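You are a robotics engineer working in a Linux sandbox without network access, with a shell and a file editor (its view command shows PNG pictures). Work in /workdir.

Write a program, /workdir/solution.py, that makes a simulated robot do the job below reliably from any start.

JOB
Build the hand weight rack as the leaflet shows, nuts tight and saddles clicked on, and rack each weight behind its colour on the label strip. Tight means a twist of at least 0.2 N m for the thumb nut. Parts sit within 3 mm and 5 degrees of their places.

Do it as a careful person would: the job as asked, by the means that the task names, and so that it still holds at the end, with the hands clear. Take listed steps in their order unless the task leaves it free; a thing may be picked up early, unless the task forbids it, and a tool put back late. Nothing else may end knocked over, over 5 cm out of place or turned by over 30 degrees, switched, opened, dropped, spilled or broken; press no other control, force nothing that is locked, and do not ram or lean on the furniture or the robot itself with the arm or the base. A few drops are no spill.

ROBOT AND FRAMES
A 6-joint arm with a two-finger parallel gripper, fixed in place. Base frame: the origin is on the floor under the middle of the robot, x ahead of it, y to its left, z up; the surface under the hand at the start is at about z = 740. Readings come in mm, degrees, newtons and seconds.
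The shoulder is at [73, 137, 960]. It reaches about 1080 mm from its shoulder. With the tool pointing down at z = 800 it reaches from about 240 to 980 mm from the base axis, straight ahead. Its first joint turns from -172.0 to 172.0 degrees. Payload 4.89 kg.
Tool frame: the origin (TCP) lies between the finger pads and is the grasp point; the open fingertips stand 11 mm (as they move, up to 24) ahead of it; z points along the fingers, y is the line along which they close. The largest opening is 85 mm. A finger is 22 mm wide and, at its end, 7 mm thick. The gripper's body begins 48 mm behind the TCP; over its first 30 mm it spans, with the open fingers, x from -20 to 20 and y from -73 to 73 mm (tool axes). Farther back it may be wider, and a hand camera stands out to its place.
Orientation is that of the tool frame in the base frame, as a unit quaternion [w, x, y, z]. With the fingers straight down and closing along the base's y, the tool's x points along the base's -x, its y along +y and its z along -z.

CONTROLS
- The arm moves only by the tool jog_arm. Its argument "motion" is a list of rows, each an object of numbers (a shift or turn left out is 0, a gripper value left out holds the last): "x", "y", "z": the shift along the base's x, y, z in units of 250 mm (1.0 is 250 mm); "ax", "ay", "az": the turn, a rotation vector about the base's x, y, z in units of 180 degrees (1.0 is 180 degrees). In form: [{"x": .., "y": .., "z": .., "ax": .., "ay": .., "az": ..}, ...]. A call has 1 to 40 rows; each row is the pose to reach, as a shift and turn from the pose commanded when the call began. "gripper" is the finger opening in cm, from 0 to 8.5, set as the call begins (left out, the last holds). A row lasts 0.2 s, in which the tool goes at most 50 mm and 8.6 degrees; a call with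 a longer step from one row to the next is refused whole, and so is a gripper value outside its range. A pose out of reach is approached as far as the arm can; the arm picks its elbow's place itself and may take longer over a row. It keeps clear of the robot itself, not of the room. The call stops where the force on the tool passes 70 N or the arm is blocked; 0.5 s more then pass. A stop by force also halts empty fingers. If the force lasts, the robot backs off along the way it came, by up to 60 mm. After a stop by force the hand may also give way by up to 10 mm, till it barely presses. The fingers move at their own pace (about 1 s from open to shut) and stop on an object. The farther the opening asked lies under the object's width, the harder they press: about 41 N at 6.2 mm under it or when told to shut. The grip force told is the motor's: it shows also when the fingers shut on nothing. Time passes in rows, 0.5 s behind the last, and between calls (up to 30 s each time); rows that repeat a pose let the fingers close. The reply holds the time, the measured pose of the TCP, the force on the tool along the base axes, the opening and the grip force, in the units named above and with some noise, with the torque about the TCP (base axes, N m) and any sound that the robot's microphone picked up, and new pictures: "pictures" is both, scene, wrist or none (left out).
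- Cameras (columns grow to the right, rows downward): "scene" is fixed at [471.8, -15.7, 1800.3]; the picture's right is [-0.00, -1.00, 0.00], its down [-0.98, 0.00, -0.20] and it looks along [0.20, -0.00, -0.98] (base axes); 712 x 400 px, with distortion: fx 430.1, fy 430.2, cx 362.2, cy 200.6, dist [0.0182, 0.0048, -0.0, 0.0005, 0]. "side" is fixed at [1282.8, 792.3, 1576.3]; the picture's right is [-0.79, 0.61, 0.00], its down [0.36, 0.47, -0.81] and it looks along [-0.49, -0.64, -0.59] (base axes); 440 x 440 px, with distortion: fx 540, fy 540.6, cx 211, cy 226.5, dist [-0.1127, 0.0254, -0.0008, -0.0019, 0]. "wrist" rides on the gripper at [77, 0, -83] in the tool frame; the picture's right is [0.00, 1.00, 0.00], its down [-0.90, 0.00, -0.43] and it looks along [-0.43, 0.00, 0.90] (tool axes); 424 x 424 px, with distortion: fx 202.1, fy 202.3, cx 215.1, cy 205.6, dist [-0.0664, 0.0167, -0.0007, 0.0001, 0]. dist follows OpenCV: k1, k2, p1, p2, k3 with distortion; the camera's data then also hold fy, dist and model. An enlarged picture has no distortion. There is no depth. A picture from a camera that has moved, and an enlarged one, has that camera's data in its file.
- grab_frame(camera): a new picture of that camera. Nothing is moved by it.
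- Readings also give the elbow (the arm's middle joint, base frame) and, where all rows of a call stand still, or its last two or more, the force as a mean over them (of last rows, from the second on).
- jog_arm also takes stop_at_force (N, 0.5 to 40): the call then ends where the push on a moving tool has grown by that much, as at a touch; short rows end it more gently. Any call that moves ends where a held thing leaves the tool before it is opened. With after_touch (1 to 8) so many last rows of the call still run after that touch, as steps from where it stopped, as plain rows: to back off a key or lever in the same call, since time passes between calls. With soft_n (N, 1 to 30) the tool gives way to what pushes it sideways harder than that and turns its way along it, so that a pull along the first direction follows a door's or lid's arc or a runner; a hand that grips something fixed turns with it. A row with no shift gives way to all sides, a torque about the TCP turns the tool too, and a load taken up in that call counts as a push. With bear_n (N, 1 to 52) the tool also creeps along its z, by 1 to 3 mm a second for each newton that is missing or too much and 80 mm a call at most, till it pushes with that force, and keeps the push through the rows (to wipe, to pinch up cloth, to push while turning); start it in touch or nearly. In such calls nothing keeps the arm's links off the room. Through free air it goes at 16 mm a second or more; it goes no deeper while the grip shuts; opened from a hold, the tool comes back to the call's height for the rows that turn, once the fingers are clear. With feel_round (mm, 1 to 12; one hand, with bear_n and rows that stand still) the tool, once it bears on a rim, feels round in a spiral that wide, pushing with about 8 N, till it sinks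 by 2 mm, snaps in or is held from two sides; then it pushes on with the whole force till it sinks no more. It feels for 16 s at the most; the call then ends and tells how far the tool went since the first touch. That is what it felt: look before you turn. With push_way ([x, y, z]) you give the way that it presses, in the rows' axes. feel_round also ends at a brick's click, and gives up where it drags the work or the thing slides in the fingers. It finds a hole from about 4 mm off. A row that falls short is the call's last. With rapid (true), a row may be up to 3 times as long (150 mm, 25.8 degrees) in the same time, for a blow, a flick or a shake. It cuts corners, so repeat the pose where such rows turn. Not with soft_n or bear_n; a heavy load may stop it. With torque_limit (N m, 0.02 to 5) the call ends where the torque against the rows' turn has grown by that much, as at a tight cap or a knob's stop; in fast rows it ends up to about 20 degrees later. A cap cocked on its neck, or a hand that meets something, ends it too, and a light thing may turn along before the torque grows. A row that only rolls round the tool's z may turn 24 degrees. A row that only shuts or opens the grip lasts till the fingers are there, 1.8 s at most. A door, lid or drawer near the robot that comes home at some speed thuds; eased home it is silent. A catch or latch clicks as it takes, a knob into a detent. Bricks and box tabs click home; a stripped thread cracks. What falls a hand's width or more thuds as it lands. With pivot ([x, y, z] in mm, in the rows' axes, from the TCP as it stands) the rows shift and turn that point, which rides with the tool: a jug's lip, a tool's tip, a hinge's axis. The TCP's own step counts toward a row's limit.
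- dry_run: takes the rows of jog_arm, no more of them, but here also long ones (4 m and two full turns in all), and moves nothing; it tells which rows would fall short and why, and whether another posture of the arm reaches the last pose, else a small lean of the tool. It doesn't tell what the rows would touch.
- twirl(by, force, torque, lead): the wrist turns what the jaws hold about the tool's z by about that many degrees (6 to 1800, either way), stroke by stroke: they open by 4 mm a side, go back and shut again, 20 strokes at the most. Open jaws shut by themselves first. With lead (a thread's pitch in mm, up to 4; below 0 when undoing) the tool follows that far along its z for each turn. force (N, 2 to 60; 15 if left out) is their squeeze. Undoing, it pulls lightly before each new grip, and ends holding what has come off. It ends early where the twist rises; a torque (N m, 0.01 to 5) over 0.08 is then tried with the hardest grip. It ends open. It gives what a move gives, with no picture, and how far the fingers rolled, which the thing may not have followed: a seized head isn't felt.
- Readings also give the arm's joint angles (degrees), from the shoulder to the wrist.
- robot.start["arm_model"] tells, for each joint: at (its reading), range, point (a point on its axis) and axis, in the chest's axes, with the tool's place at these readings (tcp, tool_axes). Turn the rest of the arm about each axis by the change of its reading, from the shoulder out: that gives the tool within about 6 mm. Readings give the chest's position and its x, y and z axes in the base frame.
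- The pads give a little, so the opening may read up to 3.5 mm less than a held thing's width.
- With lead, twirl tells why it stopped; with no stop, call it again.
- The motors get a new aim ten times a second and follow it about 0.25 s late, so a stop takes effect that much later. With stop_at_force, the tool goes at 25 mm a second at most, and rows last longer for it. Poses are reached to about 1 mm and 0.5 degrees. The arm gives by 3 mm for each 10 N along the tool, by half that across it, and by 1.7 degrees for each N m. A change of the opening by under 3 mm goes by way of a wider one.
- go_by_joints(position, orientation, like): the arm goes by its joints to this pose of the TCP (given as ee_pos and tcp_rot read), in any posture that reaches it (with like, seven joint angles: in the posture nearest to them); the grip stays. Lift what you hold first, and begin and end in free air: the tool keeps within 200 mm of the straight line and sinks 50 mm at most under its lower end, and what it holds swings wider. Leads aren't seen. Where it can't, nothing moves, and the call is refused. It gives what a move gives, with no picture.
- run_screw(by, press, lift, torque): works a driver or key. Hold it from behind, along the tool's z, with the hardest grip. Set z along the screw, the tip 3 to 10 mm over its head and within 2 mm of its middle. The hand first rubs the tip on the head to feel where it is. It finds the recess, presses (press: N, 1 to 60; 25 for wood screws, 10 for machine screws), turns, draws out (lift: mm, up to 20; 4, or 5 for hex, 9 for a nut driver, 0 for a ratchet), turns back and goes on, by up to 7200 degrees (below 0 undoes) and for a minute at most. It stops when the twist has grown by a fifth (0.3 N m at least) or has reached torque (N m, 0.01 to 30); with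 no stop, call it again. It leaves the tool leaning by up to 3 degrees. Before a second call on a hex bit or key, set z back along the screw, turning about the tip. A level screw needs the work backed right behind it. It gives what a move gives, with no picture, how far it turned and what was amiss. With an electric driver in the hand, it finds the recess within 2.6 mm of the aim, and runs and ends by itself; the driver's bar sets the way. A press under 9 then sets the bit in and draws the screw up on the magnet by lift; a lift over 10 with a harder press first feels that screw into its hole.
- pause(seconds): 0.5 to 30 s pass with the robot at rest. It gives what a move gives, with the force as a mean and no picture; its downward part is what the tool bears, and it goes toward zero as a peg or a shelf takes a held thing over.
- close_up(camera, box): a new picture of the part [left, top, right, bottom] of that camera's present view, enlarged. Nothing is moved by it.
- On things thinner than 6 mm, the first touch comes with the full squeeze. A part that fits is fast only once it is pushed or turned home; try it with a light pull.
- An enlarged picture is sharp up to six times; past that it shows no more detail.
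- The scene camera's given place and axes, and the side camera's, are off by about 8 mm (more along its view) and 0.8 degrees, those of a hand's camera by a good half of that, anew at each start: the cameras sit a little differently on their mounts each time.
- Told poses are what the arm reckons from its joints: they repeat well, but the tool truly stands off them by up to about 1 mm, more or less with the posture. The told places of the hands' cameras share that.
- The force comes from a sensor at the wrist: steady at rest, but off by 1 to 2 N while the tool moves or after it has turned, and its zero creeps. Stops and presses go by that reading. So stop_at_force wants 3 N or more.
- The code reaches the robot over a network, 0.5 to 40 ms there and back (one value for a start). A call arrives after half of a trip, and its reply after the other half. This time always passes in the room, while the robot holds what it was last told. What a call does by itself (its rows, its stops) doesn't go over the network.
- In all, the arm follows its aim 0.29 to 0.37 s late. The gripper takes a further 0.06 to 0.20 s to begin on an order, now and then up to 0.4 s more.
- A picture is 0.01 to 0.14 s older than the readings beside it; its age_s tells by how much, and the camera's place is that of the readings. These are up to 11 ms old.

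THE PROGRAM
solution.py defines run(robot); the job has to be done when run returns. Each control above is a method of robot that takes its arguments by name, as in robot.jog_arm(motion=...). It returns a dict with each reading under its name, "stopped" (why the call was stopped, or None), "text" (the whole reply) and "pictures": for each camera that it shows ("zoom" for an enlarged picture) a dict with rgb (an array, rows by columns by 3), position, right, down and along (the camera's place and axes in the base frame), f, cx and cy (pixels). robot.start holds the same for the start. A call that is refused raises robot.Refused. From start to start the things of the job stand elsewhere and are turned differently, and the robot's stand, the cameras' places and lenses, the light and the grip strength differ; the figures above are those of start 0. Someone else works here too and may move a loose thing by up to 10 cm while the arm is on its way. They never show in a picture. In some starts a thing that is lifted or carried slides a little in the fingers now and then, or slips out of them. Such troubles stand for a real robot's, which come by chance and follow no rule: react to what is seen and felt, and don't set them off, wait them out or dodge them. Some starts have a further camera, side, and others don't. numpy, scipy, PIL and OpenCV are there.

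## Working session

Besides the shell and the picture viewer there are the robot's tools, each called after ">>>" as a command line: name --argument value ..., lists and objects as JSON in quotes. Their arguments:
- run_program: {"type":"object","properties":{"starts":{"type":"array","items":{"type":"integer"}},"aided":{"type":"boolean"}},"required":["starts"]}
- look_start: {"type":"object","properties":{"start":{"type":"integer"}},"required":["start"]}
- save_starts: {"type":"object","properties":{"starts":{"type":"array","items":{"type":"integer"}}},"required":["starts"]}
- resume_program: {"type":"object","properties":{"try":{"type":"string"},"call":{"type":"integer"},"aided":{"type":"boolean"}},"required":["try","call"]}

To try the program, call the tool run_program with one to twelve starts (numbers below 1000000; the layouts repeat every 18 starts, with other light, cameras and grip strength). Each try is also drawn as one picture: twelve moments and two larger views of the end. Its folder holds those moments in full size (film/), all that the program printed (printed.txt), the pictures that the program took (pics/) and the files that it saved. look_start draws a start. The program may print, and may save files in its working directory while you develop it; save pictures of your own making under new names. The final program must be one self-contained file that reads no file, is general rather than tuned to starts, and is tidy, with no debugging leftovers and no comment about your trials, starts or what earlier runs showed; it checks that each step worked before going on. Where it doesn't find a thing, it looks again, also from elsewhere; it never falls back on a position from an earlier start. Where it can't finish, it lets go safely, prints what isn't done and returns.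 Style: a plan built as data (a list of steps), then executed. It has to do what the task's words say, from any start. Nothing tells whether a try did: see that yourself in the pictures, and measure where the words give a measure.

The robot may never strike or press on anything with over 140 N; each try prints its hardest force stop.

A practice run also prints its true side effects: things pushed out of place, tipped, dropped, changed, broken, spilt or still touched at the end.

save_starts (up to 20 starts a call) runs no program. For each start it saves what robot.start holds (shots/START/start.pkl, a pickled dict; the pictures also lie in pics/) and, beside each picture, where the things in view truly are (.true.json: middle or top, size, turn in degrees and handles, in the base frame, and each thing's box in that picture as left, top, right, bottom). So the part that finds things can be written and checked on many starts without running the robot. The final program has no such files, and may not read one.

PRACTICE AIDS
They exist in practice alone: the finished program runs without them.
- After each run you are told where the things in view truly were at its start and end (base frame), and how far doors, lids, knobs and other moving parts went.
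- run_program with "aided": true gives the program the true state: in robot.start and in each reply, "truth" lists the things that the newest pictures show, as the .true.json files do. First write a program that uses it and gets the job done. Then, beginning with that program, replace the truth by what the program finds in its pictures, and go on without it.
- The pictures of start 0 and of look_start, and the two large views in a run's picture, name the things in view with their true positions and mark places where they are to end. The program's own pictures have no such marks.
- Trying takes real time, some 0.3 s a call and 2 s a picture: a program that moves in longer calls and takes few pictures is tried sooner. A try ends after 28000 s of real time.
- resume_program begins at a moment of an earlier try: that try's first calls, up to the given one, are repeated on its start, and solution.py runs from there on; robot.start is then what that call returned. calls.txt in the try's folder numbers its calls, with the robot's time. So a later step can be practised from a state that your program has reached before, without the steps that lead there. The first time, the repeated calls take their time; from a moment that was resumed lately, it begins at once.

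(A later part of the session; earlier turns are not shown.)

```bash
cd /workdir && ls && wc -l src/*.py && cp -r src src_v5 && cat build.sh && cat x5.py && cat src/z_dev.py
```

```text
__pycache__
an0.py
base.py
build.sh
cal0.py
dv.py
ed.py
ev.sh
geo.py
geo2.py
he12.npy
idb.py
idset.pkl
lib.py
mkid.py
mkres.py
mkset.py
mock.py
mont.py
pics
refit.py
refit2.py
res.py
runs
set014.pkl
shots
sm.sh
solution.py
src
src_v1
src_v2
src_v3
src_v4
st.py
start0
t10.py
t11.py
t12.py
t13.py
t14.py
t15.py
t16.py
t2.py
t3.py
t4.py
t5.py
t6.py
t7.py
t8.py
t9.py
t_cal.py
t_lay.py
tools.py
v
x1.py
x2.py
x3.py
x4.py
x5.py
  117 src/a_geometry.py
  237 src/b_shapes.py
  435 src/c_vision.py
  145 src/d_arm.py
  311 src/e_bench.py
  608 src/f_build.py
   67 src/z_dev.py
 1920 total
#!/bin/bash
cd /workdir; cat src/[a-h]_*.py > solution.py; cp solution.py lib.py
if [ "$1" = dev ]; then cat src/z_dev.py $2 >> solution.py; fi
python3 -m py_compile solution.py

# stress: let go of parts on their way
_DROPS = {'label strip': 1, 'front rail': 1, 'back rail': 1}; _STEPS = slice(0, 3)
_mount = Builder.mount; _follow = Arm.follow
def _smount(self, step):
    if not _DROPS.get(step.title): return _mount(self, step)
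    _DROPS[step.title] -= 1; B = self
    def follow(arm, poses):
        if traceback.extract_stack()[-2].name != 'travel' or len(poses) < 3: return _follow(arm, poses)
        Arm.follow = _follow
        k = int(_R.integers(0, len(poses) - 1)); kind = _R.choice(['plain', 'tilt', 'tilt'])
        if k: arm.follow(poses[:k])
        if kind == 'tilt':
            small = step.shape.size[0] < 60
            h = arm.pose @ pose(roll=_R.choice([-1, 1]) * _R.uniform(35, 58), pitch=_R.normal() * (25 if small else 3), yaw=_R.normal() * 5)
            pts = np.vstack([hand_cloud(round(arm.gap) + 14), B.bench.held.cloud])
            while B.bench.clearance(apply(h, pts)) < 15 or apply(h, pts)[:, 2].min() < B.bench.table + 20: h = shifted(h, z=5)
            arm.move(at_height(arm.pose, h[2, 3])); arm.move(h); arm.grip(arm.gap + 14); arm.jog([arm.pose] * 3); arm.move(at_height(poses[k], h[2, 3]))
        else:
            arm.jog(arm.path(arm.pose, poses[k]) + poses[k + 1:k + 3], gripper=arm.gap / 10 + .8)
        arm.grip(0); print('drop', step.title, kind, k, 'of', len(poses), (inverse(B.bench.facing) @ arm.pose)[:3, 3].round())
    Arm.follow = follow
    try: return _mount(self, step)
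    finally: Arm.follow = _follow
Builder.mount = _smount
def _run(robot):
    global _R
    _R = np.random.default_rng(int(abs(sum(robot.start['pictures']['scene']['position'])) * 1000))
    plan = make_plan(); arm = Arm(robot); bench = Bench(arm, [s.shape for s in plan]); B = Builder(arm, bench, plan)
    bench.calibrate_camera(); bench.survey(bench.shapes)
    for s in plan[_STEPS]:
        try: B.do(s)
        except Trouble as t: print('fail', t); B.free_hand()
    print('built', len(bench.built))
_LIMIT[0] = 3300


# ---- development hooks
import pickle, time, traceback
np.set_printoptions(precision=2, suppress=True, linewidth=200)
_LOG = open('log.txt', 'w'); _print = print; _N = [0]; _VIEWS = []
def print(*a, **k):
    loud = not (isinstance(a[0], str) and a[0].split()[0].isupper())
    _print(*(('!!', _N[0]) if loud else ()), *a, file=_LOG, flush=True)
    if loud: _print(_N[0], *[str(x)[:(900 if a[0] == 'crash' else 110)] for x in a])
class _Spy:
    def __init__(s, r): s._r = r; s.start = r.start; s.Refused = r.Refused; s.truth = None
    def __getattr__(s, name):
        def call(**k):
            if time.time() - _T0 > _LIMIT[0]: raise RuntimeError('dev time limit')
            r = getattr(s._r, name)(**k); _N[0] += 1
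            skip = ('time_s', 'ee_pos', 'tcp_rot', 'contact_force', 'ft_torque', 'finger_gap', 'gripper_force', 'joint', 'elbow', 'chest', 'mean force', 'stopped', 'stops so')
            extra = [l for l in r['text'].split('\n') if not l.startswith(skip)]
            o = {a: (round(b, 2) if isinstance(b, float) else b) for a, b in k.items() if a != 'motion'}
            if 'ee_pos' in r and (o or extra or r['stopped']):
                print('CALL', _N[0], name, o, 't', r['time_s'], r['ee_pos'], 'F', r['contact_force'], 'M', r['ft_torque'], 'gap', r['finger_gap'], r['gripper_force'], (r['stopped'] or '').replace("the force on the tool changed by as much as was asked; the commanded pose now lies on the row's line, as far along as the tool got", 'TOUCH'), extra or '')
            s.truth = r.get('truth')
            return r
        return call
_jog = Arm.jog
def _djog(self, poses, **o):
    p0 = self.pose; r = _jog(self, poses, **o)
    who = [f.name for f in traceback.extract_stack()[-4:-1]]
    print('JOG', _N[0], *who, self.pose[:3, 3].round(), 'y%.0f t%.0f' % (yaw_of(self.pose), tilt_of(self.pose)), 'by', poses[-1][:3, 3] - p0[:3, 3], 'err', self.pose[:3, 3] - poses[-1][:3, 3], turn_between(poses[-1], self.pose), 'gap', self.gap, 'F', r['contact_force'])
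    return r
Arm.jog = _djog
_look = Arm.look
def _dlook(self, *a, **k):
    v = _look(self, *a, **k); v.n = _N[0]; v.fits = []
    _VIEWS.append(dict(n=v.n, png=cv2.imencode('.png', v.rgb.astype(np.uint8))[1], told=v.told, pose=v.pose.copy(), f=v.focal, c=v.centre, gap=v.gap, fits=v.fits, truth=self.robot.truth))
    return v
Arm.look = _dlook
_fit = fit
def fit(views, shape, guess, others=(), reach=5.0, freedom=None, start=None):
    t = _fit(views, shape, guess, others, reach, freedom, start); d = inverse(guess) @ t.pose
    who = [f.name for f in traceback.extract_stack()[-9:-1] if f.name[0] != '<' and f.name not in ('best', 'best_fit', 'g')]
    if start is None or reach == 2: print('FIT', ','.join(str(v.n) for v in views), who[-2], who[-1], shape.name, '%.2f' % t.match, d[:3, 3], turn_between(np.eye(4), d))
    for view in views: view.fits.append(dict(shape=shape.name, guess=guess.copy(), pose=t.pose.copy(), match=t.match, freedom=freedom, reach=reach, who=who, ns=[v.n for v in views], start=start, others=[(o.shape.name, o.pose.astype(np.float32)) for o in others]))
    return t
_STATES = {}
def _save(self):
    b = self.bench; L = lambda p: np.asarray(p, float).round(6).tolist(); T = lambda t: (t.shape.name, L(t.pose))
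    _STATES[_N[0]] = dict(corr=L(self.arm.correction), frame=L(b.frame), leaflet=L(b.leaflet.pose), built={self.plan.index(s): L(t.pose) for s, t in b.built.items()}, loose=[T(t) for t in b.loose], spots=[T(t) for t in b.spots], held=b.held and T(b.held))
def _saving(name):
    f = getattr(Builder, name)
    def g(self, *a, **k):
        _save(self); return f(self, *a, **k)
    setattr(Builder, name, g)
for _name in ('free_hand', 'attempt', 'rearrange', 'mount'): _saving(_name)
_do = Builder.do
def _ddo(self, step):
    b = self.bench
    if step in b.built: return
    print('STEP', step.title, 'call', _N[0], 't', self.arm.reading['time_s'], 'frame', b.frame[:3, 3], '%.2f' % yaw_of(b.frame), 'cpu %.0f' % time.process_time(), 'wall %.0f' % (time.time() - _T0), 'loose', len(b.loose))
    return _do(self, step)
_T0 = time.time(); _LIMIT = [4500]
Builder.do = _ddo
_run = run
def run(robot):
    try: _run(_Spy(robot))
    except Exception: print('crash', traceback.format_exc()[-500:])
    finally: pickle.dump(_VIEWS, open('views.pkl', 'wb')); pickle.dump(_STATES, open('states.pkl', 'wb'))
```

```bash
cd /workdir && cat src/f_build.py
```

```text
# ------------------------------------------------------------------ handling parts

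PLAY = 6


@dataclass
class Grasp:
    hand: np.ndarray            # the hand's pose in the part's axes
    width: float
    cost: float


@lru_cache
def grasps_of(shape, leaning):
    """The ways to hold a part: from straight above it, or else from all sides."""
    if shape is NUT:            # each hold: where, how wide, how far the tips reach past, its cost
        holds = [(pose(z=9, yaw=yaw), 26, 6, 0) for yaw in range(0, 180, 36)]
    elif shape is SADDLE:
        holds = [(pose(z=11), 33, 8, 0), (pose(z=17, yaw=90), 52, 7, 3)]
    elif shape in BARS:
        holds = [(pose(x, 0, 8), shape.size[1], 5.4, abs(x) / 4) for x in (0, -12, 12)]
        thickness = shape.boxes[0, 1, 2]
        if leaning:             # also by its thickness, and across two opposite edges
            diagonal = shape.size[1], thickness
            holds += [(pose(0, y, thickness / 2, roll=90), thickness, 5, 0) for y in (-9.5, 9.5)]
            holds += [(pose(z=thickness / 2, roll=side * bearing_of(diagonal)), np.hypot(*diagonal) - 1, 9, 2)
                      for side in (-1, 1)]
    else:
        holds = [(pose(z=shape.middle[2], roll=roll), 24, 16, 0) for roll in (range(0, 360, 10) if leaning else (0,))]
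    if not leaning:
        pitches, shares, sides = (0,), (1,), (0,)
    elif shape in BARS:
        pitches, shares, sides = range(0, 360, 15), (1, 0.6, 0.2), (0,)
    elif shape in WEIGHTS:
        pitches, shares, sides = range(0, 360, 6), (1, 0.7, 0.45), (0,)
    else:
        pitches, shares, sides = range(0, 360, 6), (1, 0.7, 0.45, 0.25, 0.05), (0, -2, 2)
    leans = [pose(yaw=yaw, pitch=pitch) for yaw in (0, 180) for pitch in pitches]
    return [Grasp(spot @ lean @ shifted(np.eye(4), side, 0, fingertip(width) - share * depth),
                  width, cost + 6 * (1 - share))
            for (spot, width, depth, cost), lean, share, side in product(holds, leans, shares, sides)]


def crooked_grasps(part):
    """Grasps from straight above at any turn of the hand. They hold the part by its corners or else square it up."""
    points = apply(part.pose, part.shape.points)
    widths = {yaw: np.ptp(points @ pose(yaw=yaw)[:3, 1]) for yaw in range(0, 360, 10)}
    return [Grasp(inverse(part.pose) @ pose(*part.middle, yaw) @ pose(z=fingertip(width) - 3), width, 8)
            for yaw, width in widths.items() if width < WIDE - 20]


def end_grasps(shape):
    """Pairs of grasps that lean out over an end of a bar: one from its underside and the like from its top."""
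    thickness, width = shape.boxes[0, 1, 2], shape.size[1]
    hands = [pose(yaw=yaw) @ pose(shape.size[0] / 2 - 24, 0, 2.5 + 11 * np.sin(np.radians(lean)), pitch=lean)
             @ pose(z=fingertip(width)) for yaw in (0, 180) for lean in (30, 40, 50, 58)]
    return [(Grasp(pose(z=thickness, roll=180) @ hand, width, 0), Grasp(hand, width, 0)) for hand in hands]


def least_match(part):
    """The match that a part has at least if it lies where it is thought to."""
    if tilt_of(part.pose) > 2:
        return SEEN - 0.1
    return PLAINLY_SEEN if part.shape in BARS else SEEN


class Handler:
    """Picks parts up, carries them and puts them down."""

    def __init__(self, arm, bench):
        self.arm, self.bench = arm, bench
        self.width = 0.0        # of what the fingers hold
        self.play = PLAY        # how much wider than a part there has to be room for them to open

    def effort(self, hand, width, part):
        """How awkward it is to come to the part with the hand at this pose, and to leave again."""
        if tilt_of(hand) > 62:
            return np.inf
        floor = apply(hand, hand_cloud(round(width) + 3))[:, 2].min() - self.bench.table
        if floor < 1.2:
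            return np.inf
        roll = abs(self.arm.roll(hand))
        spare = FULL_STRETCH - max(self.arm.stretch(hand), self.arm.stretch(shifted(hand, z=90)))
        if roll > 162 or spare < 3 or self.arm.cramped(hand):
            return np.inf
        ways = [np.eye(3)[2], hand[:3, 2]][:1 + (tilt_of(hand) > 5)]
        points = apply(hand, hand_cloud(round(width) + self.play if width else 0))
        points = np.vstack([points] + [points + far * way for way in ways for far in (18, 40)])
        room = self.bench.clearance(points, part, 5)
        if room < -1:
            return np.inf
        return roll / 100 + tilt_of(hand) / 20 + max(0, 25 - spare) / 6 + 1.5 * (5 - room + max(0, 2.5 - floor))

    def best_move(self, part, goals, leaning=False):
        """The cost, the grasp and the goal of the easiest way to bring the part to one of the goals."""
        shape = part.shape
        goals = [goal @ turn for goal in goals for turn in shape.turns]
        turning = [angle_between(part.pose, goal) / 200 for goal in goals]
        options = [(grasp.cost + self.effort(part.pose @ grasp.hand, grasp.width, part), grasp)
                   for grasp in grasps_of(shape, leaning) + (crooked_grasps(part) if leaning else [])]
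        best = np.inf, None, None
        for cost, grasp in sorted(options, key=lambda option: option[0]):
            if cost >= best[0]:
                break
            if box_distance(shape.cloud, grasp.hand, hand_boxes(grasp.width)[-5:]).min() < 12:
                continue
            for goal, turn in zip(goals, turning):
                hand = goal @ grasp.hand
                if cost + turn + tilt_of(hand) / 20 < best[0]:
                    move = cost + turn + self.effort(hand, grasp.width, part), grasp, goal
                    best = min(best, move, key=lambda each: each[0])
        return best

    def travel(self, target):
        """Goes up, across and down to the target, nowhere much higher than what stands in the way calls for."""
        arm, bench = self.arm, self.bench
        points, least, margin, stride = hand_cloud(round(arm.gap)), 60.0, 18.0, 29.0
        if bench.held:
            points = np.vstack([points, bench.held.cloud])
            least, margin, stride = 18.0, 13 + bench.held.shape.size[0] / 50, 22.0

        def height_needed(where):
            level = apply(at_height(where, 0), points)
            z = max(bench.table + least - level[:, 2].min(), min(arm.pose[2, 3], target[2, 3]))
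            while bench.clearance(level + [0, 0, z], enough=margin) < margin:
                z += 6
            return z

        way = [arm.pose] + arm.path(arm.pose, at_height(target, arm.pose[2, 3]), stride)
        heights = maximum_filter1d([height_needed(each) for each in way], 3)
        heights[[0, -1]] = np.maximum(heights[[0, -1]], (arm.pose[2, 3], target[2, 3]))
        ramps = stride * np.abs(np.subtract.outer(range(len(way)), range(len(way))))
        way = [arm.reachable(at_height(*each)) for each in zip(way, (heights - ramps).max(1))]
        if not arm.is_at(way[0], 2, 1):
            arm.move(way[0], stride)
            self.check_grip()
        if not arm.is_at(way[-1], 2, 1):
            arm.follow(way[1:] + way[-1:])
            self.check_grip()
        if not arm.is_at(target, 2, 1):
            arm.move(target, stride)
            self.check_grip()

    def check_grip(self):
        if self.bench.held and self.arm.gap < self.width - 4:
            raise Trouble(f"the {self.bench.held.shape.name} has slipped")

    def take(self, part, goals, leaning=False):
        """Picks the part up so that it can be brought to one of the goals, and tells to which."""
        arm, bench = self.arm, self.bench
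        _, grasp, goal = self.best_move(part, goals, leaning)
        if grasp:
            self.travel(part.pose @ grasp.hand @ pose(z=95))
            arm.grip(grasp.width + 30)
            seen = bench.examine(part.shape, part.pose, bench.things(part))
            if seen.match < least_match(part):
                bench.loose.remove(part)
                raise Trouble(f"the {part.shape.name} is no longer where it lay")
            part.pose = seen.pose
            _, grasp, goal = self.best_move(part, [goal], leaning)
        if not grasp:
            raise Trouble(f"the fingers cannot get at the {part.shape.name}")
        self.reach_round(part, grasp)
        self.pick_up(part, grasp)
        return goal

    def reach_round(self, part, grasp):
        """Brings the open fingers to either side of the part."""
        arm, hand = self.arm, part.pose @ grasp.hand
        if angle_between(arm.pose, hand) > 15:
            self.travel(hand @ pose(z=95))
        points = apply(hand, hand_cloud(round(grasp.width)))
        floor = (points[:, 2].min() - self.bench.table - 2) / (abs(hand[2, 1]) + 0.01)
        arm.grip(grasp.width + np.clip(min(self.bench.clearance(points, part), 2 * floor), 4, 16))
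        proud = apply(inverse(grasp.hand), part.shape.points)[:, 2].max() + fingertip(grasp.width)
        before = hand @ pose(z=min(proud + 5, 50))
        arm.move(hand @ pose(z=60))
        touched = arm.feel(before, 6, 5)
        if not touched:
            arm.settle(before)
            touched = arm.feel(hand, 6)
        if touched and distance(arm.pose, hand) > 2:
            self.bench.loose.remove(part)
            raise Trouble(f"the fingers met something on their way to the {part.shape.name}")
        if not touched:
            arm.settle(hand)

    def clasp(self, part, grasp):
        """Shuts the fingers on the part."""
        arm, bench = self.arm, self.bench
        arm.grip(SHUT)
        bench.loose.remove(part)
        if abs(arm.gap - grasp.width) > 3.5:
            arm.grip(max(arm.gap, grasp.width) + 6)
            raise Trouble(f"the {part.shape.name} was not grasped as meant")
        bench.held, self.width = Thing(part.shape, inverse(grasp.hand)), arm.gap

    def pick_up(self, part, grasp):
        arm, bench = self.arm, self.bench
        self.clasp(part, grasp)
        seen = bench.examine(part.shape, part.pose, bench.things(), 4)
        if seen.match < least_match(part) - (0.1 if part.shape in BARS else 0.2):
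            self.release()
            raise Trouble(f"the {part.shape.name} is not seen in the fingers")
        bench.held.pose = inverse(arm.pose) @ seen.pose
        start = arm.pose
        caught = arm.feel(shifted(start, z=20), 18, 5)
        self.check_grip()
        if caught:
            arm.move(start)
            self.release()
            raise Trouble(f"the {part.shape.name} is caught on something")

    def measure_held(self):
        """Measures how the part sits in the fingers."""
        arm, held = self.arm, self.bench.held
        self.check_grip()
        back = inverse(held.pose)
        slides = [back @ pose(x, 0, z, pitch=pitch) @ held.pose
                  for x, z, pitch in product((-6, 0, 6), (6, 0, -6, -12), (-10, 0, 10))]
        seen = self.bench.examine(held.shape, arm.pose @ held.pose, (), 4, spread(2, 0.3, 1, 0.1, 2, 0.1, back), slides)
        print('HELD', held.shape.name, '%.2f' % seen.match, (inverse(arm.pose) @ seen.pose - held.pose)[:3, 3], turn_between(held.pose, inverse(arm.pose) @ seen.pose))
        if seen.match < SEEN - 0.1:
            raise Trouble(f"the {held.shape.name} does not sit in the fingers as it did")
        held.pose = inverse(arm.pose) @ seen.pose

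    def hand_for(self, goal, above=0.0):
        """The hand's pose that puts the held part so far above the goal."""
        return shifted(goal, z=above) @ inverse(self.bench.held.pose)

    def awkwardness(self, goal):
        """What it takes to bring the held part to this goal."""
        hand = self.hand_for(goal)
        return min(self.effort(hand, self.width, None), 100 + tilt_of(hand)) + angle_between(hand, self.arm.pose) / 200

    def height_over(self, goal):
        return (self.arm.pose @ self.bench.held.pose)[2, 3] - goal[2, 3]

    def lower(self, goal):
        """Lowers the part until it bears on something, and tells how far above the goal that is."""
        self.arm.feel(shifted(self.arm.pose, z=-self.height_over(goal) - 3), 6, 2)
        self.check_grip()
        return self.height_over(goal)

    def release(self):
        self.arm.grip(self.arm.gap + (11 if abs(self.arm.pose[2, 1]) < 0.3 else 5))
        self.bench.held = None
        self.withdraw(70)

    def withdraw(self, way):
        with suppress(OutOfReach):
            self.arm.move(self.arm.pose @ pose(z=way), 15)

    def put_down(self, goal):
        self.travel(self.hand_for(goal, 20))
        self.lower(shifted(goal, z=-10))
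        self.release()

    def rearrange(self, part):
        """Makes one move toward having the part upright and clear of other things."""
        bench, shape = self.bench, part.shape
        spots = bench.free_places(part, part.pose)
        tipped = [[spot @ pose(z=lift) @ shape.resting(*rest) for spot in spots]
                  for rest, lift in product(shape.rests, (4, 12) if shape in BARS else (2,))]
        better = [[place for place in places if self.is_better(part, place)] for places in tipped]
        other = [bench.random.permutation(places)[:2] for places in tipped]
        if not (self.lay_out(part, [spots]) or self.turn_over(part) or self.lay_out(part, better)
                or self.make_room(part) or self.lay_out(part, other)):
            bench.loose.remove(part)
            raise Trouble(f"the fingers cannot get at the {shape.name}")

    def room_round(self, part, where):
        """A measure of the room round and over the part at this pose, and above all round its middle."""
        points = np.vstack([apply(where, part.shape.cloud) + (0, 0, z) for z in (0, 20)])
        weights = np.tile(1 + 8 * (np.abs(part.shape.cloud[:, 0]) < 30), 2)
        return np.average(np.sqrt(self.bench.clearances(points, part, 30).clip(0)), weights=weights) ** 2

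    def is_better(self, part, place):
        """Whether the part would be more nearly upright at the place, or else easier to get at."""
        return (tilt_of(place) < max(tilt_of(part.pose) - 15, 50) or self.bench.over_frame(part.middle)
                or self.room_round(part, place) > self.room_round(part, part.pose) + 2)

    def lay_out(self, part, choices):
        """Brings the part to a place in the first of these lists for which that can be done; tells whether it can."""
        for places in choices:
            places = [place for place in places if self.bench.clearance(apply(place, part.shape.cloud), part) > 5]
            if places and self.best_move(part, places, leaning=True)[1]:
                print('LAYOUT', part.shape.name, round(tilt_of(places[0])))
                place = self.take(part, places, leaning=True)
                self.put_down(place)
                self.bench.survey([part.shape], place[:3, 3])
                return True
        return False

    def swing(self, shape, lying, grasp):
        """A bar's poses while it is raised by the grasped end, until it stands on the other."""
        along = np.sign(grasp.hand[0, 3]) * lying[:3, 0]
        foot = lying[:3, 3] - along * shape.size[0] / 2
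        axis = np.cross(along, (0, 0, 1)) / np.hypot(*along[:2])
< truncated lines 301-305 >
...urn_over(self, part):
        """Stands a bar that is upside down on its end, takes it from the other side and lays it down, if it can."""
        arm, bench, shape = self.arm, self.bench, part.shape
        if shape is not STRIP or tilt_of(part.pose) < 170 or part.middle[2] > bench.table + 10:
            return False
        upright = pose(*part.middle[:2], bench.table, bearing_of(part.pose[:3, 0]))

        def cost(grasps):
            first, second = [[each @ grasp.hand for each in self.swing(shape, lying, grasp)[::30]]
                             for lying, grasp in zip((part.pose, upright), grasps)]
            if max(arm.stretch(hand) for hand in arm.path(first[1], second[1])) > FULL_STRETCH - 40:
                return np.inf
            return sum(self.effort(hand, shape.size[1], part) for hand in first + second)

        first, second = min(end_grasps(shape), key=cost)
        if cost((first, second)) == np.inf:
            return False
        print('TURNOVER', shape.name, first.hand[:3, 3], tilt_of(second.hand))
        rising, sinking = self.swing(shape, part.pose, first), self.swing(shape, upright, second)[::-1]
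        self.travel(part.pose @ first.hand @ pose(z=95))
        self.reach_round(part, first)
        self.clasp(part, first)
        arm.follow([self.hand_for(each, 2) for each in rising + rising[-1:]])
        self.lower(rising[-1])
        self.release()
        bench.loose.append(Thing(shape, rising[-1]))
        self.reach_round(bench.loose[-1], second)
        self.clasp(bench.loose[-1], second)
        arm.move(self.hand_for(rising[-1], 5))
        arm.move(self.hand_for(sinking[0], 5))
        arm.follow([self.hand_for(each, 2) for each in sinking[:-1]])
        arm.feel(self.hand_for(upright), 8, 2)
        self.release()
        bench.survey([shape], upright[:3, 3])
        return True

    def best_drag(self, mover, part):
        """The room that the part gains by the best drag of the mover, the hand's pose for that and its way."""
        bench, lying, points = self.bench, mover.pose, mover.cloud
        top = points[np.linalg.norm(points[:, :2] - mover.middle[:2], axis=1) < 16]
        top = top[top[:, 2] > top[:, 2].max() - 1.5].mean(0)
        hands = [pose(*top, yaw, lean) @ pose(-11 * np.sign(lean), 0, fingertip(SHUT))
                 for yaw in bearing_of(lying[:3, 0]) + np.arange(0, 360, 30) for lean in (0, 20, 40, 55)]
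        hand = min(hands, key=lambda each: self.effort(each, SHUT, mover))
        moved = np.vstack([points, apply(hand, hand_cloud(SHUT))])
        ways, tightest = [np.zeros(3)], min(bench.clearance(moved, mover), 0) - 1
        for yaw in bearing_of(lying[:3, 0]) + np.arange(0, 360, 30):
            line = [pose(yaw=yaw)[:3, 0] * far for far in range(6, 150, 6)]
            ways += takewhile(lambda way: bench.clearance(moved + way, mover, 5) > tightest, line)
        merits = []
        for way in ways:
            mover.pose = shifted(lying, *way)
            merits.append(self.room_round(part, part.pose) - bench.overhang(points + way).max() / 3
                          - np.linalg.norm(way) / 50)
        mover.pose = lying
        gain = max(merits) - merits[0] if self.effort(hand, SHUT, mover) < np.inf else 0
        return gain, hand, ways[np.argmax(merits)]

    def make_room(self, part):
        """Draws the part or a neighbour aside, with the shut fingertips on top of it, if that gains room."""
        arm, bench = self.arm, self.bench
        drags = {mover: self.best_drag(mover, part) for mover in bench.loose
                 if box_distance(part.cloud, mover.pose, mover.shape.boxes).min() < 20}
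        mover = max(drags, key=lambda each: drags[each][0])
        gain, hand, way = drags[mover]
        if gain < 0.5:
            return False
        print('DRAG', mover.shape.name, way.round(), mover is part, '%.0f' % gain)
        arm.grip(SHUT)
        self.travel(hand @ pose(z=50))
        bench.loose = [each for each in bench.loose if each not in (part, mover)]
        if not arm.feel(shifted(hand, z=5), 6, 5):
            arm.feel(shifted(hand, z=-6), 6, 2)
        shares = np.r_[0, 0, 0, 0, np.linspace(0, 1, int(min(np.linalg.norm(way) / 2.5 + 2, 35))), 1]
        arm.jog([shifted(arm.pose, *share * way) for share in shares], bear_n=12, push_way=[0, 0, -1])
        arm.move(shifted(arm.pose, z=6))
        self.withdraw(70)
        bench.survey([part.shape, mover.shape], part.middle)
        return True

    def free_hand(self):
        """Lays what the hand may hold on a free spot of the table, and rises."""
        arm, bench = self.arm, self.bench
        if bench.held and arm.gap > 5:
            shape = bench.held.shape
            places = [spot @ shape.resting(*rest) @ turn for spot in bench.free_places(bench.held, arm.pose)
                      for rest in ((0, 0), *shape.rests) for turn in shape.turns]
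            self.width = arm.gap
            self.put_down(min(places, key=lambda place: self.awkwardness(place) + tilt_of(place) / 3))
        elif bench.held:
            bench.held = None
            arm.grip(self.width)
        if arm.pose[2, 3] < bench.table + 150:
            self.withdraw(60)
        bench.rise()


# ------------------------------------------------------------------ building

ATTEMPTS = 8
NUT_TORQUE = 0.4                # N m


@dataclass(eq=False)
class Step:
    title: str
    shape: Shape
    place: np.ndarray           # in the axes of the part that carries it
    entry: float                # how far above its place the part first meets the rack
    proud: float                # how far above its place it may stand when it has been set on
    fasten: object = None       # the Builder's method that takes it from there
    carrier: "Step" = None      # none stands for the frame


class Builder(Handler):
    """Carries out the steps of the plan."""

    def __init__(self, arm, bench, plan):
        super().__init__(arm, bench)
        self.plan = plan

    def goal(self, step):
        carrier = self.bench.built[step.carrier].pose if step.carrier else np.eye(4)
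        return self.bench.frame @ carrier @ step.place

    def fetch(self, step):
        """Takes the handiest part for the step."""
        goals = [self.goal(step)]
        for _ in range(6):
            costs = {part: self.best_move(part, goals)[0] if tilt_of(part.pose) < 2 else np.inf
                     for part in self.bench.loose if part.shape is step.shape}
            if not costs:
                raise Missing(f"no {step.shape.name} is to be seen")
            part = min(costs, key=lambda each: (not self.astray(each), costs[each], self.arm.stretch(each.pose)))
            if costs[part] < np.inf:
                return self.take(part, goals)
            self.rearrange(part)
        raise Trouble(f"the {step.shape.name} does not lie so that it can be fitted")

    def astray(self, part):
        """Whether the part has fallen over, on to something or into the frame."""
        return tilt_of(part.pose) > 2 or part.pose[2, 3] > self.bench.table + 3 or self.bench.over_frame(part.middle)

    def measure_carrier(self, step):
        """Measures afresh how the rail runs under the hand."""
        arm, bench = self.arm, self.bench
        rail = bench.built[step.carrier]
        stretch = [self.goal(step)[:3, 3], apply(at_height(arm.pose, self.goal(step)[2, 3]), (-85, 0, 0))]
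        seen = fit([arm.look(stretch)], RAIL, bench.frame @ rail.pose, bench.parts(rail) + bench.in_hand(), 3,
                   spread(0.001, 2, 0.001, 0.001, 0.001, 0.001))
        if seen.match > SEEN:
            rail.pose = inverse(bench.frame) @ seen.pose

    def mount(self, step):
        """Sets the held part on its place, measuring anew whenever it catches; tells whether it is fast there."""
        for _ in range(4):
            turn = min(step.shape.turns, key=lambda each: self.awkwardness(self.goal(step) @ each))
            self.travel(self.hand_for(self.goal(step) @ turn, step.entry + 25))
            self.bench.check_rack()
            if step.carrier:
                self.measure_carrier(step)
            self.measure_held()
            goal = self.goal(step) @ turn
            if self.insert(step, goal):
                return step.fasten is None or step.fasten(self, goal)
        raise Trouble(f"the {step.shape.name} does not go home")

    def insert(self, step, goal):
        """Lowers the part on to its place, feeling round for pins; tells whether it went down far enough."""
        arm = self.arm
        arm.snapped = False
        arm.settle(self.hand_for(goal, step.entry + 4))
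        first = self.lower(goal)
        if first > step.proud and step.shape not in WEIGHTS and not arm.snapped:
            arm.jog([arm.pose] * 5, bear_n=12, feel_round=2.5)
            self.check_grip()
        print('INSERT', step.title, '%.1f' % first, (inverse(goal) @ self.arm.pose @ self.bench.held.pose)[:3, 3], arm.snapped)
        return arm.snapped or self.height_over(goal) < step.proud

    def click(self, goal):
        """Presses the saddle down and listens for its snap."""
        if not self.arm.snapped:
            self.arm.jog([self.arm.pose] * 6, bear_n=14)
            self.check_grip()
        return self.arm.snapped

    def screw(self, goal):
        """Turns the nut down until it is tight."""
        arm = self.arm
        for _ in range(6):
            reply = arm.note(arm.robot.twirl(by=1800, lead=THREAD_PITCH, torque=NUT_TORQUE))
            print('SCREW', self.height_over(goal))
            if reply["stopped"]:
                return True
        self.release()
        raise Trouble("the nut does not come tight")

    def inspect(self, step):
        """Tells whether the step's part is seen at its place, and if so takes note of it."""
        bench, goal = self.bench, self.goal(step)

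        def in_place(seen):
            off = inverse(goal) @ seen.pose
            print('PLACED', step.title, '%.2f' % seen.match, off[:3, 3], turn_between(np.eye(4), off))
            turned = tilt_of(seen.pose) if step.shape is NUT else angle_between(goal, seen.pose)
            return seen.match > SEEN - 0.05 and distance(goal, seen.pose) < 2.5 and turned < 4

        freedom = spread(3, 3, 1, 0.3, 1, 20)
        seen = bench.examine(step.shape, goal, bench.things(), 4, freedom)
        if not in_place(seen):
            views = bench.look_round(goal[:3, 3], apply(goal, step.shape.points))
            seen = fit(views, step.shape, goal @ pose(yaw=yaw_of(inverse(goal) @ seen.pose)), bench.things(), 4, freedom)
            if not in_place(seen):
                return False
        off = inverse(goal) @ seen.pose
        bench.built[step] = Thing(step.shape, inverse(bench.frame) @ goal @ pose(*off[:2, 3], yaw=yaw_of(off)))
        return True

    def places_for(self, step):
        """The steps at which to try the part: a saddle snaps on some pegs only, so it may serve any that is free."""
        if step.shape is not SADDLE:
            return [step]
        free = [each for each in self.plan if each.shape is SADDLE and each not in self.bench.built]
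        return sorted(free, key=lambda each: [other.place[0, 3] for other in free].index(each.place[0, 3])
                      < free.index(each))

    def attempt(self, step):
        self.fetch(step)
        for place in self.places_for(step):
            if self.mount(place):
                self.release()
                if not self.inspect(place):
                    raise Trouble(f"the {place.title} is not seen at its place")
                return
        raise Trouble(f"the {step.shape.name} does not hold")

    def do(self, step):
        """Works on the step until it is done; after each trouble it frees the hand and looks about."""
        troubles, upset = 0, False
        while step not in self.bench.built:
            self.play = PLAY + (0, 0, 6, -4)[troubles % 4]
            try:
                if upset:
                    self.free_hand()
                    near = apply(self.arm.pose, (0, 0, -100))
                    self.bench.measure_frame()
                    self.bench.survey([step.shape], near)
                    upset = False
                elif step.shape is not SADDLE or not any(each.shape is SADDLE for each in self.bench.built):
                    self.bench.measure_frame()
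                self.attempt(step)
            except (Trouble, self.arm.robot.Refused) as trouble:
                print(f"{step.title}: {trouble}")
                troubles, upset = troubles + (ATTEMPTS // 2 if isinstance(trouble, Missing) else 1), True
                if troubles >= ATTEMPTS:
                    raise Trouble(f"gave up on the {step.title}") from trouble

    def review(self):
        """Looks whether the parts that lie loose on the rack are still at their places."""
        bench = self.bench
        for step in self.plan:
            if step.shape in (STRIP, *WEIGHTS):
                bench.look_over(apply(bench.facing, (0, 70, 0)), 280)
                del bench.built[step]
                self.inspect(step)


# ------------------------------------------------------------------ the job

def make_plan():
    """The leaflet's steps in their order."""
    strip = Step("label strip", STRIP, pose(0, STRIP_Y, BAR_TOP), entry=11, proud=2)
    rails = [Step(f"{name} rail", RAIL, pose(0, y, BEAM_TOP), entry=STUD_TOP - BEAM_TOP, proud=2)
             for name, y in zip(("front", "back"), RAIL_Y)]
    rail_top = BEAM_TOP + RAIL_HEIGHT
    nuts = [Step(f"nut on the {rail.title}", NUT, pose(x, y, rail_top), entry=STUD_TOP - rail_top, proud=10.5,
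                 fasten=Builder.screw) for rail, x, y in zip(rails, (-SIDE_X, SIDE_X), RAIL_Y)]
    saddles = [Step(f"saddle {k + 1} on the {rail.title}", SADDLE, pose(x, 0, RAIL_HEIGHT - SKIRT), entry=SKIRT,
                    proud=2, fasten=Builder.click, carrier=rail) for rail in rails for k, x in enumerate(PEG_X)]
    weights = [Step(f"{shape.name} in place {k + 1}", shape,
                    pose(x, np.mean(RAIL_Y), rail_top - SKIRT + SADDLE_FLOOR, 90), entry=10, proud=3)
               for k, (x, shape) in enumerate(zip(PEG_X, (PINK, PINK, GREEN, GREEN)))]
    return [strip, *rails, *nuts, *saddles, *weights]


def run(robot):
    plan = make_plan()
    arm = Arm(robot)
    bench = Bench(arm, [step.shape for step in plan])
    builder = Builder(arm, bench, plan)
    try:
        bench.calibrate_camera()
        bench.survey(bench.shapes)
        for _ in range(3):
            for step in plan:
                builder.do(step)
            builder.review()
            if len(bench.built) == len(plan):
                break
    except (Trouble, robot.Refused) as trouble:
        print(f"Stopping: {trouble}")
        builder.free_hand()
    left = [step.title for step in plan if step not in bench.built]
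    print("Not done: " + ", ".join(left) if left else "The rack is built and the weights are racked.")
```

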